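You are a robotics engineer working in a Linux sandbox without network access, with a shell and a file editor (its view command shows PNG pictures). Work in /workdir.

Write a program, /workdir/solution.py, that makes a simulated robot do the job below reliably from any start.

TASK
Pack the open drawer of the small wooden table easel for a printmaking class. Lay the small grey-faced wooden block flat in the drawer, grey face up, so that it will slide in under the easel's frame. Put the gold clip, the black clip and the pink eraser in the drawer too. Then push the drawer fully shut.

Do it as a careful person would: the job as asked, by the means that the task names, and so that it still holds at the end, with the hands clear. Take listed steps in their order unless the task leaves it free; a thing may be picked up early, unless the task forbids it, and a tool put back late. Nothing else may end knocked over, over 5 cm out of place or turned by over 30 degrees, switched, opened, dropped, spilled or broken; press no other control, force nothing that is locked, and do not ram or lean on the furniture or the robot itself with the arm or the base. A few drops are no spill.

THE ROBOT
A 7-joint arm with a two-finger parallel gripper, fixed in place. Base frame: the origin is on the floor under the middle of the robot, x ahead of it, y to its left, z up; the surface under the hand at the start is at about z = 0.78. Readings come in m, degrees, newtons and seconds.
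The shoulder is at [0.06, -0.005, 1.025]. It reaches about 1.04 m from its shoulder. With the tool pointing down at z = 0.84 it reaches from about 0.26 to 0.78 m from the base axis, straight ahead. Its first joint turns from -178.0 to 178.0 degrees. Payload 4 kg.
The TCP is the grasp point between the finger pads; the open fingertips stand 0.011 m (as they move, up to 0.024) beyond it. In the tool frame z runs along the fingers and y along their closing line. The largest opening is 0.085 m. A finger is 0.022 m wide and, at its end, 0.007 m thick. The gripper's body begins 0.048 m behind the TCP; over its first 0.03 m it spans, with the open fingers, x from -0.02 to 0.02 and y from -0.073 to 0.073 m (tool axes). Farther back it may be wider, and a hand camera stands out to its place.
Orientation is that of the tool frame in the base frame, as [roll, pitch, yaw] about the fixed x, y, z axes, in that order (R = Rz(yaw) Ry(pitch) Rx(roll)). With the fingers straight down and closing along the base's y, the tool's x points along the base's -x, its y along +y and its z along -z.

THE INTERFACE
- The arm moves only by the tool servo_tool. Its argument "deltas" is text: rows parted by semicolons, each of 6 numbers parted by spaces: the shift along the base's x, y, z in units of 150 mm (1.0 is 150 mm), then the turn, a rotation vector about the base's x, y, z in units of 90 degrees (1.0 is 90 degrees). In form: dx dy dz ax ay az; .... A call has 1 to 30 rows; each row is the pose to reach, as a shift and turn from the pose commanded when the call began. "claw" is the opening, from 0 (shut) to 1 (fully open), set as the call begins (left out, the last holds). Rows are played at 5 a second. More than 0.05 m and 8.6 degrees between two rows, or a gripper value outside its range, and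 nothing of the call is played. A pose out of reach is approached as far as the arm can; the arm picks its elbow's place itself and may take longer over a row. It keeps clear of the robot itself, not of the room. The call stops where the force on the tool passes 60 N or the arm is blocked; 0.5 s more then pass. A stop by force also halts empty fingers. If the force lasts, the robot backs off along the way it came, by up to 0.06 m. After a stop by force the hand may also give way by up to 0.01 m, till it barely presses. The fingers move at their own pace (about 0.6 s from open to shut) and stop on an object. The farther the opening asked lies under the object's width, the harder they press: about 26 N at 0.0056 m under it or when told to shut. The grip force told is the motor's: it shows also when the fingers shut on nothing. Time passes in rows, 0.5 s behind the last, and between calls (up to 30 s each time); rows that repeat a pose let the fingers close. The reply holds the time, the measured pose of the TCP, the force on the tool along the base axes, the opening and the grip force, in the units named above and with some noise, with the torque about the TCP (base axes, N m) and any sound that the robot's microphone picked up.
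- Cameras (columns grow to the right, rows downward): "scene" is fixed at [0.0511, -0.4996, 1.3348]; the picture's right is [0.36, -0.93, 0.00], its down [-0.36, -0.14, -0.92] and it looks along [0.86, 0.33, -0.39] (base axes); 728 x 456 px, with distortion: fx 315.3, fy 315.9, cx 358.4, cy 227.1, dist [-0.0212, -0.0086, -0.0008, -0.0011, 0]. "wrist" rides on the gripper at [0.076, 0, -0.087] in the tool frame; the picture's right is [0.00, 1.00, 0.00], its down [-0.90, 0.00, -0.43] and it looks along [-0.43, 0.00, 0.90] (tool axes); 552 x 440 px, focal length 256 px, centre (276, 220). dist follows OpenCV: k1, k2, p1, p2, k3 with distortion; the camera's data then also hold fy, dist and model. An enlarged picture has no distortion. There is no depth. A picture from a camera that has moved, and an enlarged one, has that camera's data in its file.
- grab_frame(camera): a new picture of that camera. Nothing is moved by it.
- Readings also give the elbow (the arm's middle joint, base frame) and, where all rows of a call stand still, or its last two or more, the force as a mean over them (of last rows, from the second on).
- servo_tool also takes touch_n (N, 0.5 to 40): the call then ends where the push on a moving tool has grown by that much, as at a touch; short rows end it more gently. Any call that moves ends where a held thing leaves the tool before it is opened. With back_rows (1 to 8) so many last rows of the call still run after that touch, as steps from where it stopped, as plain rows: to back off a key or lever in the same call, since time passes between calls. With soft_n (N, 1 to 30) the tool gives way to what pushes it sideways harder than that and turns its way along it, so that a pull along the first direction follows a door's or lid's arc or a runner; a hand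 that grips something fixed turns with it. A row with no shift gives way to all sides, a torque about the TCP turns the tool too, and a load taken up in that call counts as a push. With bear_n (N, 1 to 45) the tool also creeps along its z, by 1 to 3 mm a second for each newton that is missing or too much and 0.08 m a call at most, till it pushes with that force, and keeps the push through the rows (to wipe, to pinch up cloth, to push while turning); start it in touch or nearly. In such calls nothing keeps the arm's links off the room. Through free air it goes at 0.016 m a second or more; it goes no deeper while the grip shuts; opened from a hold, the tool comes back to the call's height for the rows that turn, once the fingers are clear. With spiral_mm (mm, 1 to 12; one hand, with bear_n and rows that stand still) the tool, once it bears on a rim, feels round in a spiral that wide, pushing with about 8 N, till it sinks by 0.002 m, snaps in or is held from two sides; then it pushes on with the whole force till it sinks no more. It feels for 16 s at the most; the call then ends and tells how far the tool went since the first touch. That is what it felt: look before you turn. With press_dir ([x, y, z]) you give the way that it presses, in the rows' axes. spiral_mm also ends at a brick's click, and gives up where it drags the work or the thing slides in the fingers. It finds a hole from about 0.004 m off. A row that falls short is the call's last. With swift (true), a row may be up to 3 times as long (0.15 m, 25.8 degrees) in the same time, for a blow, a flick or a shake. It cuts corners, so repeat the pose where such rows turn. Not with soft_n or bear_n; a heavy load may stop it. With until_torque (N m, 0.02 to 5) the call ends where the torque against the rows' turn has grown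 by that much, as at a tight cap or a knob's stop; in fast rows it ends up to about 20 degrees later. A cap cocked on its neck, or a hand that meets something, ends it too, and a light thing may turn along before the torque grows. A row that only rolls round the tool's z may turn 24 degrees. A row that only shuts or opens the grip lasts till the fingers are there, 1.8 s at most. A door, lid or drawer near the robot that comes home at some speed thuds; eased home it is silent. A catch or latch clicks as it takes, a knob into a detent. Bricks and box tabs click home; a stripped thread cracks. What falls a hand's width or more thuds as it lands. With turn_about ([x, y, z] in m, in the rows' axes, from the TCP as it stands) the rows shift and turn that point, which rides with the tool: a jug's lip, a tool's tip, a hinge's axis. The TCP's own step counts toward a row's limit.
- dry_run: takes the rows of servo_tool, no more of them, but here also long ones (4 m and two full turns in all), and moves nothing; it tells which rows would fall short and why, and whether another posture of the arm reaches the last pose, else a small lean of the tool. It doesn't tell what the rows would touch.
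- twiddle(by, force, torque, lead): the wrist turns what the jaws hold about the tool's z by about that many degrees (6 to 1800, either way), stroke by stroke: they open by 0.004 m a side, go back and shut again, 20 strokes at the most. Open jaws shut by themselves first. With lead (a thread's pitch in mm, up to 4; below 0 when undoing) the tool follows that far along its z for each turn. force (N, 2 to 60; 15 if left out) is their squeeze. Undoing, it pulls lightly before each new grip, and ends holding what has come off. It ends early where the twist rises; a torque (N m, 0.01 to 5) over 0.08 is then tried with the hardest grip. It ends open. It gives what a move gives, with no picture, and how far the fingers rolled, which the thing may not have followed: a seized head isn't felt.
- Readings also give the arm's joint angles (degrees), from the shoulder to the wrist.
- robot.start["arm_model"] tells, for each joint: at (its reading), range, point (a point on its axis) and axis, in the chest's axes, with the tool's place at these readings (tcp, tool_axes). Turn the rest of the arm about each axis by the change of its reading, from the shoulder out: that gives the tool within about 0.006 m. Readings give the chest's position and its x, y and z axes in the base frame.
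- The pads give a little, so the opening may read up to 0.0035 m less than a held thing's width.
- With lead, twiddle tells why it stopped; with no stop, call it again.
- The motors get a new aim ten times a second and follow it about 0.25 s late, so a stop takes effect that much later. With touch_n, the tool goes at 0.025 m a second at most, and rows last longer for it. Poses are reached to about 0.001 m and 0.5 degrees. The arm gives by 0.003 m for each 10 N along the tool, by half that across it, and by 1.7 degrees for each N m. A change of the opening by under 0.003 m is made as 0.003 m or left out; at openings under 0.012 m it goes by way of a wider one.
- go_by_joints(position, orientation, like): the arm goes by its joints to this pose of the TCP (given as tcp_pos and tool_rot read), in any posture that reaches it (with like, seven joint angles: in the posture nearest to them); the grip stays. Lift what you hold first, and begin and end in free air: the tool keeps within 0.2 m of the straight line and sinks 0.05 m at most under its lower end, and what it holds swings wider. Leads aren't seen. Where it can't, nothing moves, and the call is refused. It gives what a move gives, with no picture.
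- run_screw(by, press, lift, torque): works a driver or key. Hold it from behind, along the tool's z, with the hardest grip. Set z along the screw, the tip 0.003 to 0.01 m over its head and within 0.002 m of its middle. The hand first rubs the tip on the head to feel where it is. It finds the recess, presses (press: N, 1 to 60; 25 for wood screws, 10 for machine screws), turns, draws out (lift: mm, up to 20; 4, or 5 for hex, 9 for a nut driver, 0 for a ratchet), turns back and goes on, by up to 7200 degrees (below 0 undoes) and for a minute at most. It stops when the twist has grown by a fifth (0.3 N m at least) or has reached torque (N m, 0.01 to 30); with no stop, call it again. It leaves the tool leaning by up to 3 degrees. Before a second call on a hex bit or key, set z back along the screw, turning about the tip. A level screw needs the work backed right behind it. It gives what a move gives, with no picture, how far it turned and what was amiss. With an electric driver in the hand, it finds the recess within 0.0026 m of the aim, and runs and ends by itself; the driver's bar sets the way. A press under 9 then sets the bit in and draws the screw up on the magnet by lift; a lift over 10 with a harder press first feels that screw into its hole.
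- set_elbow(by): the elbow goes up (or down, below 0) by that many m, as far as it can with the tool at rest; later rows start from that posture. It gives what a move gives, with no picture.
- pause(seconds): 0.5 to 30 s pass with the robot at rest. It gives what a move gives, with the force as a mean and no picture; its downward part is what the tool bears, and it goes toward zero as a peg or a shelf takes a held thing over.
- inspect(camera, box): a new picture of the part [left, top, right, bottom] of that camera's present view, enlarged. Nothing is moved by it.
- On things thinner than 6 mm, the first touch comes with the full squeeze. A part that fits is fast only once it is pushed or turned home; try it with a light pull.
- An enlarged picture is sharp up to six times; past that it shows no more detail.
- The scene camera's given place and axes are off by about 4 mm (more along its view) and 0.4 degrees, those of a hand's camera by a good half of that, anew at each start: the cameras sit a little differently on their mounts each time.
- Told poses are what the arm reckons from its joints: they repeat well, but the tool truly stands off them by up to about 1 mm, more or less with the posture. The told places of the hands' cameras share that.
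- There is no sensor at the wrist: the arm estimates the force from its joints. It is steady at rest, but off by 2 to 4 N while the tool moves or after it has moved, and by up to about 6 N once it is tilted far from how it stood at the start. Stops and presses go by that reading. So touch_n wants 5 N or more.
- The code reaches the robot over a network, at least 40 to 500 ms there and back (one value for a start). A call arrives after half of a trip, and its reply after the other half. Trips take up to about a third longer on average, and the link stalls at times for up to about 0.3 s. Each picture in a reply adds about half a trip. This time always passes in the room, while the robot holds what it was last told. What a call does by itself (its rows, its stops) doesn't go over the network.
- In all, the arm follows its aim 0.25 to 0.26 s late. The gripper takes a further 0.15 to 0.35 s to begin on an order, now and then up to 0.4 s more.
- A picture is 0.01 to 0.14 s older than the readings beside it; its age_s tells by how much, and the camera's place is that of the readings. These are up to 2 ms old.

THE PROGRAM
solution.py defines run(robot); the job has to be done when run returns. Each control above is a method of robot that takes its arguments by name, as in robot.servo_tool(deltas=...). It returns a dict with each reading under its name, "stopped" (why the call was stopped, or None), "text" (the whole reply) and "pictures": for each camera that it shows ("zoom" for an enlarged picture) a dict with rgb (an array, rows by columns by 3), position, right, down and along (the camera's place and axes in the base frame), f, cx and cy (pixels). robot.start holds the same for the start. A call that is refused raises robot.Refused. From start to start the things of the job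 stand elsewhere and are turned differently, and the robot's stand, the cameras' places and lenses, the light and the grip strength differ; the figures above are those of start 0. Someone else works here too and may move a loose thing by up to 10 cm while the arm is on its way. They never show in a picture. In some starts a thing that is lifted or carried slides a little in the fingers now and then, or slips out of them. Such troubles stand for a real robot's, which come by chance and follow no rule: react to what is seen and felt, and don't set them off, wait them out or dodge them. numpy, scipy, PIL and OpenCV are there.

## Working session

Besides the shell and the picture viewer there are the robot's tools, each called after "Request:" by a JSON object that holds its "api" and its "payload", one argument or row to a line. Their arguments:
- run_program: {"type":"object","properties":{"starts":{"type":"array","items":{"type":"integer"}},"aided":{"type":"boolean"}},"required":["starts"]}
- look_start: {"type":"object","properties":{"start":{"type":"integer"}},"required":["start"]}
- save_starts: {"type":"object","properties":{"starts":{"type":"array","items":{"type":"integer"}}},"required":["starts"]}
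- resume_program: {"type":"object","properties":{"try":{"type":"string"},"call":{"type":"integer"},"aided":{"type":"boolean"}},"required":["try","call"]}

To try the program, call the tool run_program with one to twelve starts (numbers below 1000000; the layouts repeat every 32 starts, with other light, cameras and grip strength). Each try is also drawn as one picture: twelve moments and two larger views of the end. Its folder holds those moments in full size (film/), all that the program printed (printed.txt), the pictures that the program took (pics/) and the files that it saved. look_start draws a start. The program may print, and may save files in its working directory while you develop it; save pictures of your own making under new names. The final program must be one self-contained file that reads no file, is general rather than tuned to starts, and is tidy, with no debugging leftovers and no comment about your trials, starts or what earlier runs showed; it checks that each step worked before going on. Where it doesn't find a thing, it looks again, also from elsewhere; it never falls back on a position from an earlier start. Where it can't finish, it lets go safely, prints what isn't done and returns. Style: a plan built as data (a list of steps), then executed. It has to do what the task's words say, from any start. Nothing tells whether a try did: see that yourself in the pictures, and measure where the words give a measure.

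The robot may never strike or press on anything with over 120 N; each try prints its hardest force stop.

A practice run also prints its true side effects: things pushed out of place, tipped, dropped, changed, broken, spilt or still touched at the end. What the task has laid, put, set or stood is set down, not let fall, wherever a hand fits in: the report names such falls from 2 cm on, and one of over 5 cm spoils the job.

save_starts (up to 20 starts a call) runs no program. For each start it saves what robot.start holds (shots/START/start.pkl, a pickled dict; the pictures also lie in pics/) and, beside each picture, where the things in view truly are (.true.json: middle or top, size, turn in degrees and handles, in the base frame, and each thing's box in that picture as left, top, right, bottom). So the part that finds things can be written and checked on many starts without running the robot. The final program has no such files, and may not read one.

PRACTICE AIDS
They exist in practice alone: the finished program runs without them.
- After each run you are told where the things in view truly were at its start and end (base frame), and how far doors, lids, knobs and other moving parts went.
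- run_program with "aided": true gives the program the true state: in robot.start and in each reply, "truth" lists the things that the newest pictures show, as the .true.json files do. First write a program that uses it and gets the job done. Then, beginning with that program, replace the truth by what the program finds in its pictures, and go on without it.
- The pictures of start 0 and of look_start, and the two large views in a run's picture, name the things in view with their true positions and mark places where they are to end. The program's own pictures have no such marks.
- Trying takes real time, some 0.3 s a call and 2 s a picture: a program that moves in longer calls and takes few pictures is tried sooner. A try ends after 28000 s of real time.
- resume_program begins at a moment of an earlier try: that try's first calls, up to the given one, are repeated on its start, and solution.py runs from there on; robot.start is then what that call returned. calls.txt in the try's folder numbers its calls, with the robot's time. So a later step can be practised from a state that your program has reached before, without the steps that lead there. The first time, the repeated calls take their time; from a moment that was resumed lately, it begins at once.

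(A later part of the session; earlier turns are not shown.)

```bash
cd /workdir && ls && wc -l src/* && cat src/a_head.py src/b_models.py
```

```text
build.sh
col.py
dev.py
devhook.py
geo.py
kin.py
lib0.py
mont.py
pics
runs
shots
solution.py
src
start0
t1.py
t2.py
t3.py
t4.py
t5.py
t6.py
t7.py
tab.py
v
   52 src/a_head.py
  169 src/b_models.py
  182 src/c_view.py
  199 src/d_arm.py
  492 src/e_job.py
 1094 total
"""Pack the table easel's drawer (block, gold clip, black clip, eraser) and push it shut.

Things are found with the hand camera: colour proposes places, and the edges of a small 3-D
model, fitted to the picture, give the pose. Poses are 4x4 matrices, lengths are in metres.
The drawer's frame has its origin on the table under the middle of the drawer's front,
x into the drawer, y to the left and z up.
"""
from dataclasses import dataclass
from itertools import product
from typing import Callable

import cv2
import numpy as np
from scipy.spatial.transform import Rotation

TABLE_Z = 0.78


# ---------------------------------------------------------------- poses

def pose(x=0.0, y=0.0, z=0.0, roll=0.0, pitch=0.0, yaw=0.0):
    return poses(np.array([[x, y, z, roll, pitch, yaw]], float))[0]


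def poses(rows):
    """Matrices for rows of x, y, z, roll, pitch, yaw (degrees)."""
    out = np.tile(np.eye(4), (len(rows), 1, 1))
    out[:, :3, :3] = Rotation.from_euler("xyz", rows[:, 3:], degrees=True).as_matrix()
    out[:, :3, 3] = rows[:, :3]
    return out


def inverse(frame):
    return np.linalg.inv(frame)


def apply(frame, points):
    return np.asarray(points, float) @ frame[:3, :3].T + frame[:3, 3]


def heading(frame):
    return np.degrees(np.arctan2(frame[1, 0], frame[0, 0]))


def slope(frame):
    """How far the frame's z axis is off the vertical, in degrees."""
    return np.degrees(np.arccos(np.clip(frame[2, 2], -1, 1)))


def wrap(angle):
    return (angle + 180.0) % 360.0 - 180.0


# ---------------------------------------------------------------- models

class Shape:
    """A rigid thing made of boxes, with points sampled along their edges."""

    def __init__(self, boxes, spacing):
        self.boxes = boxes
        points, tangents = [], []
        for frame, half in boxes:
            for axis, signs in product(range(3), product((-1, 1), repeat=2)):
                count = int(round(2 * half[axis] / spacing))
                edge = np.tile(np.insert(signs, axis, 0) * half, (count, 1))
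                edge[:, axis] = ((np.arange(count) + 0.5) * 2 / max(count, 1) - 1) * half[axis]
                points.append(apply(frame, edge))
                tangents.append(np.tile(frame[:3, axis], (count, 1)))
        self.points, self.tangents = np.vstack(points), np.vstack(tangents)
        signs = np.array(list(product((-1, 1), repeat=3)))
        self.corners = np.array([apply(frame, signs * half) for frame, half in boxes])

    def bounds(self, frame):
        """The lowest and the highest x, y, z of the shape at this pose."""
        corners = apply(frame, self.corners.reshape(-1, 3))
        return corners.min(0), corners.max(0)

    def distance(self, points):
        """The signed distance of each point from the shape."""
        nearest = np.full(points.shape[:-1], np.inf)
        for frame, half in self.boxes:
            beyond = np.abs(apply(inverse(frame), points)) - half
            outside = np.linalg.norm(np.maximum(beyond, 0), axis=-1)
            nearest = np.minimum(nearest, outside + np.minimum(beyond.max(-1), 0))
        return nearest

    def hides(self, points, eye):
        """Which points lie behind or inside the boxes, as seen from the eye."""
        hidden = np.zeros(len(points), bool)
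        for frame, half in self.boxes:
            start = apply(inverse(frame), points)
            way = apply(inverse(frame), eye) - start + 1e-9
            core = half - 0.0002
            near, far = np.sort([(-core - start) / way, (core - start) / way], axis=0)
            hidden |= np.maximum(near.max(1), 0) < np.minimum(far.min(1), 1)
        return hidden


def box(xs, ys, zs, frame=np.eye(4)):
    spans = np.array([xs, ys, zs], float)
    return frame @ pose(*spans.mean(1)), np.abs(spans[:, 1] - spans[:, 0]) / 2


def both_sides(xs, ys, zs):
    return [box(xs, ys, zs), box(xs, (-ys[0], -ys[1]), zs)]


def tip_reach(opening):
    """How far the fingertips stand beyond the TCP; the fingers swing forward as they shut."""
    return np.sqrt(0.0575 ** 2 - (opening / 2 - 0.0057) ** 2) - 0.033


def hand_mask(opening):
    """The parts of the hand that the hand camera sees, a little oversize, in the tool frame."""
    gap, tip = opening / 2, tip_reach(opening)
    return Shape(both_sides((-0.013, 0.013), (gap - 0.002, gap + 0.013), (tip - 0.045, tip + 0.001))
                 + both_sides((-0.021, 0.021), (gap - 0.005, gap + 0.04), (-0.06, tip - 0.036))
                 + both_sides((-0.021, 0.021), (gap * 0.65 - 0.005, 0.08), (-0.07, -0.043))
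                 + [box((-0.03, 0.03), (-0.05, 0.05), (-0.075, -0.062))], 1.0)


def hand_body(opening):
    """The fingers, the palm and what stands out from the wrist, in the tool frame."""
    gap, tip = opening / 2, tip_reach(opening)
    return Shape(both_sides((-0.011, 0.011), (gap, gap + 0.0075), (tip - 0.018, tip))
                 + both_sides((-0.011, 0.011), (gap, gap + 0.014), (tip - 0.036, tip - 0.018))
                 + both_sides((-0.018, 0.018), (gap, gap + 0.021), (tip - 0.046, tip - 0.038))
                 + both_sides((-0.013, 0.013), (gap, gap + 0.031), (tip - 0.06, tip - 0.047))
                 + [box((-0.02, 0.02), (-0.07, 0.07), (-0.09, -0.055)),
                    box((-0.057, -0.035), (-0.02, 0.02), (-0.112, -0.076)),
                    box((0.06, 0.098), (-0.014, 0.014), (-0.11, -0.08)),
                    box((-0.045, 0.075), (-0.045, 0.045), (-0.2, -0.135))], 0.008)


PADS = Shape(both_sides((-0.011, 0.011), (0.0427, 0.0492), (-0.0258, 0.0085)), 0.0015)

# Loose things have their origin under their middle. A clip's jaws point along its x.
BLOCK = Shape([box((-0.05, 0.05), (-0.0375, 0.0375), (0, 0.019)),
               box((-0.0435, 0.0435), (-0.0315, 0.0315), (0.01, 0.019))], 0.004)
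ERASER = Shape([box((-0.025, 0.025), (-0.011, 0.011), (0, 0.0125))], 0.002)
ERASER_ON_EDGE = Shape([box((-0.025, 0.025), (-0.00625, 0.00625), (0, 0.022))], 0.002)
UPPER_PLATE = pose(x=0.026, z=0.0022, pitch=21.0)
CLIP = Shape([box((0.003, 0.026), (-0.026, 0.026), (0, 0.0014)),
              box((-0.026, 0.003), (-0.0118, 0.0118), (0, 0.0014)),
              box((-0.023, 0), (-0.026, 0.026), (-0.0007, 0.0007), UPPER_PLATE),
              box((-0.052, -0.023), (-0.0118, 0.0118), (-0.0007, 0.0007), UPPER_PLATE)], 0.0025)

# The drawer's front is a low lip between two tall cheeks.
FRONT_THICK, NOTCH_HALF, INNER_HALF, INNER_BACK = 0.008, 0.075, 0.1165, 0.169
FLOOR_H, LIP_H, WALL_H, CHEEK_H, ROOF_H = 0.011, 0.0235, 0.052, 0.056, 0.063
FRONT_BOXES = (both_sides((0, FRONT_THICK), (NOTCH_HALF, 0.125), (0.007, CHEEK_H))
               + [box((0, FRONT_THICK), (-NOTCH_HALF, NOTCH_HALF), (0.007, LIP_H))])
DRAWER_FRONT = Shape(FRONT_BOXES, 0.005)
DRAWER = Shape(FRONT_BOXES
               + both_sides((FRONT_THICK, 0.11), (INNER_HALF, 0.1245), (FLOOR_H, WALL_H)), 0.007)
# The easel's parts have their origin where the drawer's origin is when the drawer is shut.
CASE = Shape([box((FRONT_THICK, 0.2), (-0.18, 0.18), (ROOF_H, 0.068))]
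             + both_sides((FRONT_THICK, 0.2), (0.126, 0.18), (0, ROOF_H)), 0.007)
# The canvas ledge over the drawer, and the crowded back of the table on both sides of the easel.
KEEP_OUT = Shape([box((-0.012, 0.1), (-0.19, 0.19), (0.128, 0.3))]
                 + both_sides((-0.1, 0.2), (0.165, 0.8), (0.05, 0.3)), 1.0)


@dataclass(frozen=True)
class Grip:
    """A way to hold a thing, with the place in the drawer that suits it."""
    frame: np.ndarray  # middle of the fingertips in the thing's frame; the jaws close along y
    width: float
    opening: float
    spot: tuple  # x, y of the fingertips in the drawer's frame
    cost: float = 0.0


@dataclass(frozen=True, eq=False)
class Thing:
    """A loose thing. Colours are (lightness, yellowness, redness) relative to the table top."""
    name: str
    shapes: tuple  # one for each way it can lie
    size: float
    cue: Callable  # the brighter in this mix of the colours, the more like the thing
    colour_fits: Callable
    grips: tuple
    must_lie_flat: bool = False


def is_wood(light, yellow, red):
    glare = light > 0.2
    return glare | ((light > -1.5) & (yellow + red > -0.13) & (np.abs(yellow - red) < 0.2))


def clip_grips(side):
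    return tuple(Grip(pose(x=-0.014, z=0.009, yaw=yaw), 0.0236, 0.055, (0.066, side * 0.071))
                 for yaw in (0, 180))


# The block goes deep into the middle, a clip on each side of it, the eraser across in front of it.
WOOD_BLOCK = Thing(
    "block", (BLOCK,), 0.1,
    lambda light, yellow, red: np.clip(-light, 0, 0.7) - 2 * np.clip(yellow + red, -0.2, 0.3),
    lambda light, yellow, red: (light > -1.3) & (light + yellow < -0.1) & (yellow + red < 0.08),
    tuple(Grip(pose(yaw=yaw) @ pose(x=-0.018, z=0.007), 0.075, 0.085, (0.078, 0.0))
          for yaw in (0, 180)),
    must_lie_flat=True)
GOLD_CLIP = Thing(
    "gold clip", (CLIP,), 0.052,
    lambda light, yellow, red: np.clip(yellow - red, -0.2, 0.5),
    lambda light, yellow, red: yellow - red > np.where(light > -0.2, 0.1, 0.18),
    clip_grips(1))
BLACK_CLIP = Thing(
    "black clip", (CLIP,), 0.052,
    lambda light, yellow, red: np.clip(-light, 0, 2) - np.clip(yellow, 0, 1),
    lambda light, yellow, red: (light < -0.8) & (yellow < 0.15),
    clip_grips(-1))
PINK_ERASER = Thing(
    "eraser", (ERASER, ERASER_ON_EDGE), 0.04,
    lambda light, yellow, red: np.clip(red - yellow, -0.1, 0.5) * (light > -0.9),
    lambda light, yellow, red: (light > -0.9) & (yellow < 0) & (red - yellow > 0.26),
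    tuple(Grip(pose(z=0.007, yaw=yaw), 0.05, 0.075, (0.028, 0.0)) for yaw in (90, -90))
    + tuple(Grip(pose(z=0.007, yaw=yaw), 0.022, 0.045, (0.035, 0.0), 4.0) for yaw in (0, 180)))
THINGS = (WOOD_BLOCK, GOLD_CLIP, BLACK_CLIP, PINK_ERASER)
```

```bash
cd /workdir && cat src/c_view.py src/d_arm.py
```

```text
# ---------------------------------------------------------------- seeing

@dataclass
class Sighting:
    shape: Shape
    frame: np.ndarray
    score: float


def best_of(sightings):
    return max(filter(None, sightings), key=lambda sighting: sighting.score, default=None)


def ground_grid(xs, ys, z, step):
    grid = np.meshgrid(np.arange(*xs, step), np.arange(*ys, step), [z], indexing="ij")
    return np.concatenate(grid, axis=2)


class View:
    """One picture of the hand camera, with the tool's pose and opening at that time."""

    def __init__(self, picture, tool, opening, mount_error=np.zeros(3)):
        self.rgb = np.ascontiguousarray(picture["rgb"][..., :3])
        self.tool = tool
        self.eye = np.array(picture["position"]) + tool[:3, :3] @ mount_error
        self.axes = np.array([picture["right"], picture["down"], picture["along"]])
        self.focal = picture["f"]
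        self.centre = np.array([picture["cx"], picture["cy"]]) - 0.5
        self.lab = cv2.cvtColor(self.rgb.astype(np.float32) / 255, cv2.COLOR_RGB2Lab)
        self.clear = np.ones(self.rgb.shape[:2], np.float32)
        if opening is not None:
            self.clear[self.outline(hand_mask(opening), tool)] = 0
        self.tensors = {}
        red, green, blue = np.moveaxis(np.log(self.rgb.astype(np.float32) + 8), 2, 0)
        self.colours = np.dstack([(red + green + blue) / 3, green - blue, red - green])
        table = self.project(ground_grid((0.3, 0.75), (-0.6, 0.8), TABLE_Z, 0.01))
        in_sight = self.sample(self.clear, table) > 0.99
        if in_sight.any():
            self.colours -= np.median(self.sample(self.colours, table)[in_sight], axis=0)

    def project(self, points):
        local = (points - self.eye) @ self.axes.T
        return self.centre + self.focal * local[..., :2] / np.maximum(local[..., 2:], 0.005)

    def outline(self, shape, frame):
        """The pixels that the shape covers at this pose."""
        mask = np.zeros(self.rgb.shape[:2], np.uint8)
        for corners in shape.corners:
            pixels = np.round(self.project(apply(frame, corners))).astype(np.int32)
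            cv2.fillConvexPoly(mask, cv2.convexHull(pixels), 1)
        return mask > 0

    @staticmethod
    def sample(image, pixels):
        pixels = pixels.astype(np.float32)
        return cv2.remap(image, pixels[..., 0], pixels[..., 1], cv2.INTER_LINEAR)

    def tensor(self, blur):
        """Products of the colour gradients (xx, xy, yy), scaled to the height of a step."""
        blur = float(np.clip(2 ** round(np.log2(blur)), 1, 8))
        if blur not in self.tensors:
            smooth = cv2.GaussianBlur(self.lab * np.float32([1, 1.5, 1.5]), (0, 0), blur)
            gy, gx = (np.gradient(smooth, axis=axis) * 2.5 * blur for axis in (0, 1))
            products = np.dstack([(gx * gx).sum(2), (gx * gy).sum(2), (gy * gy).sum(2)])
            self.tensors[blur] = (products * self.clear[..., None]).astype(np.float32)
        return self.tensors[blur]

    def edges_in_sight(self, shape, frame, screens=()):
        """The shape's edge points and tangents that nothing hides, and their share in view."""
        eye = apply(inverse(frame), self.eye)
        facing = ~shape.hides(shape.points, eye)
        world = apply(frame, shape.points)
        seen = facing & (self.sample(self.clear, self.project(world)[None])[0] > 0.99)
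        for screen, at in screens:
            seen &= ~screen.hides(apply(inverse(at), world), apply(inverse(at), self.eye))
        return shape.points[seen], shape.tangents[seen], seen.sum() / max(facing.sum(), 1)

    def edge_scores(self, points, tangents, frames, blur):
        """For each pose, how well picture edges run along the model's edges (0 to 1)."""
        turns = frames[:, :3, :3].transpose(0, 2, 1)
        world = points @ turns + frames[:, None, :3, 3]
        pixels = self.project(world)
        along = self.project(world + 0.001 * tangents @ turns) - pixels
        tx, ty = np.moveaxis(along / (np.linalg.norm(along, axis=2, keepdims=True) + 1e-9), 2, 0)
        xx, xy, yy = np.moveaxis(self.sample(self.tensor(blur), pixels), 2, 0)
        across = np.maximum(xx * ty * ty - 2 * xy * tx * ty + yy * tx * tx, 0)
        step = np.maximum(np.sqrt(across) - 2 * np.sqrt(np.maximum(xx + yy - across, 0)), 0)
        return (step / (step + 10)).mean(1)

    def fit(self, shape, frame, spans, about=np.eye(4), screens=(), step=0.002):
        """Search round a pose, coarse to fine, for the best match of edges.

        spans gives the search range for x, y, z, roll, pitch and yaw in the frame `about`,
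        which rides with the shape. Returns the pose, its score and the share in view.
        """
        spans = np.array(spans, float)
        radius = np.sqrt(shape.points.var(0).sum())
        unit = np.repeat([1, np.degrees(1 / radius)], 3)
        pixels_per_m = self.focal / np.linalg.norm(apply(frame, shape.points.mean(0)) - self.eye)
        counts = np.ceil(spans / (step * unit))
        while True:
            points, tangents, share = self.edges_in_sight(shape, frame, screens)
            if len(points) < 12:
                return frame, 0.0, 0.0
            grid = product(*(np.arange(-n, n + 1) for n in counts))
            frames = frame @ about @ poses(np.array(list(grid)) * step * unit) @ inverse(about)
            scores = self.edge_scores(points, tangents, frames, 0.6 * step * pixels_per_m)
            frame = frames[scores.argmax()]
            if step < 0.0003:
                return frame, float(scores.max()), share
            step /= 2
            counts = (spans > 0) * (2 if (spans > 0).sum() < 5 else 1)

    def stands_out(self, cue, grid, size, count):
        """The points of a grid round which a patch of about this size stands out most in the cue."""
        pixels = self.project(grid)
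        seen = self.sample(self.clear, pixels) > 0.99
        if not seen.any():
            return []
        values = self.sample(cue(*np.moveaxis(self.colours, 2, 0)).astype(np.float32), pixels)
        values[~seen] = np.median(values[seen])
        cells = size / np.linalg.norm(grid[1, 0] - grid[0, 0])
        window = np.ones((int(1.3 * cells) | 1,) * 2, np.uint8)
        smooth = cv2.GaussianBlur(values, (0, 0), 1)
        patches = cv2.GaussianBlur(cv2.morphologyEx(smooth, cv2.MORPH_TOPHAT, window), (0, 0), cells / 4)
        crests = patches == cv2.dilate(patches, np.ones((int(cells / 2) | 1,) * 2, np.uint8))
        peaks = crests & seen & (patches > 0.25 * patches.max())
        return grid[peaks][np.argsort(-patches[peaks])[:count]]

    def colour_shares(self, thing, shape, frame, screens):
        """How much of the shape has the thing's colour, and how much round it is bare wood."""
        inside = self.outline(shape, frame)
        away = cv2.distanceTransform((~inside).astype(np.uint8), cv2.DIST_L2, 3)
        away *= np.linalg.norm(frame[:3, 3] - self.eye) / self.focal
        around = (away > 0.003) & (away < 0.012)
        for screen, at in screens:
            if screen not in (DRAWER, CASE):
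                around &= ~self.outline(screen, at)
        tests = ((thing.colour_fits, inside), (is_wood, around))
        passed = [test(*self.colours[region & (self.clear > 0)].T) for test, region in tests]
        return [np.count_nonzero(pixels) / max(len(pixels), 1) for pixels in passed]

    def match(self, thing, shape, frame, spans, step, screens=()):
        """The thing as seen near this pose, or None if edges or colours speak against it."""
        frame, edges, in_view = self.fit(shape, frame, spans, screens=screens, step=step)
        if edges < 0.22 or in_view < 0.6:
            return None
        inside, around = self.colour_shares(thing, shape, frame, screens)
        if inside < 0.55 or around < 0.7:
            return None
        return Sighting(shape, frame, edges * inside * around)

    def find(self, thing, grid, screens=()):
        """The best sighting of the thing lying on the plane of the grid, or None."""
        found = []
        raised = np.array([0, 0, 0.012])
        for point in self.stands_out(thing.cue, grid + raised, thing.size, 4):
            for shape, yaw in product(thing.shapes, (0, 90, 180, 270)):
                if yaw < 180 or shape is CLIP:
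                    guess = pose(*(point - raised), yaw=yaw)
                    spans = (0.016, 0.016, 0, 0, 0, 45)
                    found.append(self.match(thing, shape, guess, spans, 0.004, screens))
        return best_of(found)

    def match_drawer(self, frame, spans, step):
        """The drawer as seen near this pose, or None if edges or colours speak against it."""
        frame, edges, in_view = self.fit(DRAWER, frame, spans, step=step)
        floor = apply(frame, ground_grid((0.04, 0.1), (-0.1, 0.1), FLOOR_H, 0.005))
        light, yellow, red = np.moveaxis(self.sample(self.colours, self.project(floor)), 2, 0)
        reddish = np.mean(is_wood(light, yellow, red) & (red > 0.08))
        if edges > 0.3 and in_view > 0.6 and reddish > 0.15:
            return Sighting(DRAWER, frame, edges * (1 + reddish))
        return None

    def find_drawer(self):
        """The best sighting of the drawer, which stands out as a patch of redder wood, or None."""
        grid = ground_grid((0.55, 1.05), (-0.5, 0.5), TABLE_Z + FLOOR_H, 0.008)
        points = self.stands_out(lambda light, yellow, red: np.clip(red, 0, 0.3), grid, 0.2, 4)
        return best_of(self.match_drawer(pose(x - 0.08, y, TABLE_Z), (0.09, 0.07, 0, 0, 0, 8), 0.006)
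                       for x, y, _ in points)


# ---------------------------------------------------------------- moving

class Mishap(Exception):
    """Something went wrong that another try may put right."""


class Stuck(Exception):
    """The job cannot be finished."""


def pointing(lean, roll=0.0):
    """The tool pointing down, its tip leaning ahead along x and its camera behind it."""
    return pose(roll=roll) @ pose(pitch=-lean) @ pose(roll=180, yaw=180)


def shifted(frame, x=0.0, y=0.0, z=0.0):
    return pose(x, y, z) @ frame


def difference(start, end):
    """The shift and the rotation vector (degrees) that lead from one pose to another."""
    turn = Rotation.from_matrix(end[:3, :3] @ start[:3, :3].T).as_rotvec(degrees=True)
    return end[:3, 3] - start[:3, 3], turn


def is_near(start, end, distance, angle):
    shift, turn = difference(start, end)
    return np.linalg.norm(shift) < distance and np.linalg.norm(turn) < angle


class Arm:
    """Moves the arm and keeps it in a posture that has room in all joints.

    The wrist is flipped, which puts the last joint in the middle of its range at the drawer,
    and the elbow is swung out to the side away from the scene camera's mast.
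    """

    def __init__(self, robot):
        self.robot = robot
        self.state = robot.start
        self.aim = self.tool
        self.side = -1 if robot.start["pictures"]["scene"]["position"][1] > 0 else 1
        model, chest = robot.start["arm_model"], np.array(robot.start["chest position"])
        self.zero, self.limits = np.array(model["at"]), np.array(model["range"])
        self.pivots = np.array(model["point"]) + chest
        self.axes = np.array(model["axis"]) / np.linalg.norm(model["axis"], axis=1, keepdims=True)
        self.zero_tool = pose(*(model["tcp"] + chest))
        self.zero_tool[:3, :3] = Rotation.from_matrix(np.transpose(model["tool_axes"])).as_matrix()

    @property
    def tool(self):
        return pose(*self.state["tcp_pos"], *self.state["tool_rot"])

    @property
    def opening(self):
        return self.state["gripper_width"]

    @property
    def joints(self):
        return np.array(self.state["joint angles"])

    def azimuth(self, frame):
        x, y, _ = frame[:3, 3] - self.pivots[0]
        return np.degrees(np.arctan2(y, x))

    def forward(self, joints):
        """The tool's pose and the joints' pivots and axes at these joint angles."""
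        turns = Rotation.from_rotvec(self.axes * (joints - self.zero)[:, None], degrees=True)
        link, pivots, axes = np.eye(4), [], []
        for pivot, axis, turn in zip(self.pivots, self.axes, turns.as_matrix()):
            pivots.append(apply(link, pivot))
            axes.append(link[:3, :3] @ axis)
            step = np.eye(4)
            step[:3, :3], step[:3, 3] = turn, pivot - turn @ pivot
            link = link @ step
        return link @ self.zero_tool, np.array(pivots), np.array(axes)

    def posture(self, goal):
        """Joint angles that reach the pose with room to spare, or None."""
        wrist = apply(goal @ inverse(self.zero_tool), self.pivots[5])
        if not 0.26 < np.linalg.norm(wrist - self.pivots[1]) < 0.729:
            return None
        azimuth = self.azimuth(pose(*wrist))
        twist = wrap(heading(goal) - 180 - azimuth)
        for swing in (55, 70, 42, 90, 30):
            joints = self.side * np.array([30.0, 0, swing, 0, 130, 0, 30])
            joints += [azimuth, 45, 0, 80, 0, -60, twist]
            for _ in range(40):
                tool, pivots, axes = self.forward(joints)
                shift, turn = difference(tool, goal)
                error = np.r_[shift, 0.3 * np.radians(turn)]
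                if np.linalg.norm(error) < 1e-4:
                    break
                jacobian = np.r_[np.cross(axes, tool[:3, 3] - pivots).T, 0.3 * axes.T]
                jacobian[:, 2] = 0
                damped = jacobian @ jacobian.T + 1e-4 * np.eye(6)
                change = np.degrees(jacobian.T @ np.linalg.solve(damped, error))
                joints = wrap(joints + change * min(1, 15 / np.abs(change).max()))
            room = np.minimum(joints - self.limits[:, 0], self.limits[:, 1] - joints)
            if (np.linalg.norm(error) < 1e-4 and (room > [8, 8, 8, 3, 12, 8, 12]).all()
                    and joints[5] < -15 and joints[4] * self.side > 0):
                return joints
        return None

    def note(self, reply, goal):
        """Take in a reply; tell whether the tool came to the goal without a stop."""
        self.state = reply
        arrived = not reply["stopped"] and is_near(self.tool, goal, 0.004, 2.5)
        self.aim = goal if arrived else self.tool
        return arrived

    def play(self, frames, **options):
        for first in range(0, len(frames), 30):
            batch = frames[first:first + 30]
            moves = (difference(self.aim, frame) for frame in batch)
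            rows = (" ".join(f"{n:.5f}" for n in np.r_[shift / 0.15, turn / 90]) for shift, turn in moves)
            if not self.note(self.robot.servo_tool(deltas=";".join(rows), **options), batch[-1]):
                return False
        return True

    def glide(self, *goals, step=0.02, touch=None):
        """Go straight from goal to goal, at most till a touch; tell whether the tool arrived."""
        frames, start = [], self.aim
        for goal in goals:
            shift, turn = difference(start, goal)
            count = int(max(np.linalg.norm(shift) / step, np.linalg.norm(turn) / 7.5)) + 1
            for share in np.arange(1, count + 1) / count:
                frame = shifted(start, *(shift * share))
                frame[:3, :3] = Rotation.from_rotvec(turn * share, degrees=True).as_matrix() @ start[:3, :3]
                frames.append(frame)
            start = goal
        return self.play(frames + frames[-1:], **({"touch_n": touch} if touch else {}))

    def set_jaws(self, opening):
        self.play([self.aim] * 5, claw=float(np.clip(opening / 0.085, 0, 1)))

    def by_joints(self, goal, joints):
        angles = Rotation.from_matrix(goal[:3, :3]).as_euler("xyz", degrees=True)
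        try:
            reply = self.robot.go_by_joints(position=goal[:3, 3].tolist(), orientation=angles.tolist(),
                                            like=joints.tolist())
        except self.robot.Refused:
            return False
        return self.note(reply, goal)

    def swing(self, goal):
        """Go through free air to the pose, into the preferred posture."""
        joints = self.posture(goal)
        if joints is None:
            raise Mishap("a pose is out of reach")
        if self.by_joints(goal, joints):
            return
        if self.joints[5] > 0:
            # With the wrist straight, it can be turned over while the tool stands still.
            for wrist_turn in (0, self.side * 130):
                straight = np.array([0, -10, self.side * 20, 130, wrist_turn, 0, -wrist_turn], float)
                self.by_joints(self.forward(straight)[0], straight)
        else:
            halfway = (self.joints + joints) / 2
            self.by_joints(shifted(self.forward(halfway)[0], z=0.03), halfway)
        if not (self.by_joints(goal, joints) or self.glide(goal)):
            raise Mishap("the arm did not get to its pose")

    def settle_elbow(self):
        """With the tool at rest, swing the elbow back to where the preferred posture has it."""
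        joints = self.posture(self.aim)
        if joints is not None:
            rise = self.forward(joints)[1][3, 2] - self.forward(self.joints)[1][3, 2]
            if abs(rise) > 0.02:
                self.note(self.robot.set_elbow(by=float(rise)), self.aim)


class Camera:
    """The hand camera. Its mount is checked against the finger pads, whose place is known."""

    def __init__(self, arm):
        self.arm = arm
        self.to_tool = inverse(self.frame_of(arm.robot.start["pictures"]["wrist"])) @ arm.tool
        self.mount_error = np.zeros(3)

    @staticmethod
    def frame_of(picture):
        frame = pose(*picture["position"])
        axes = np.transpose([picture["right"], picture["down"], picture["along"]])
        frame[:3, :3] = Rotation.from_matrix(axes).as_matrix()
        return frame

    def look(self, mask_hand=True):
        picture = self.arm.robot.grab_frame(camera="wrist")["pictures"]["wrist"]
        tool = self.frame_of(picture) @ self.to_tool
        return View(picture, tool, self.arm.opening if mask_hand else None, self.mount_error)

    def calibrate(self):
        view = self.look(mask_hand=False)
        pads, score, _ = view.fit(PADS, view.tool, (0.006, 0.006, 0.008, 0, 0, 0))
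        if score > 0.28:
            self.mount_error = self.mount_error - (inverse(view.tool) @ pads)[:3, 3]
```

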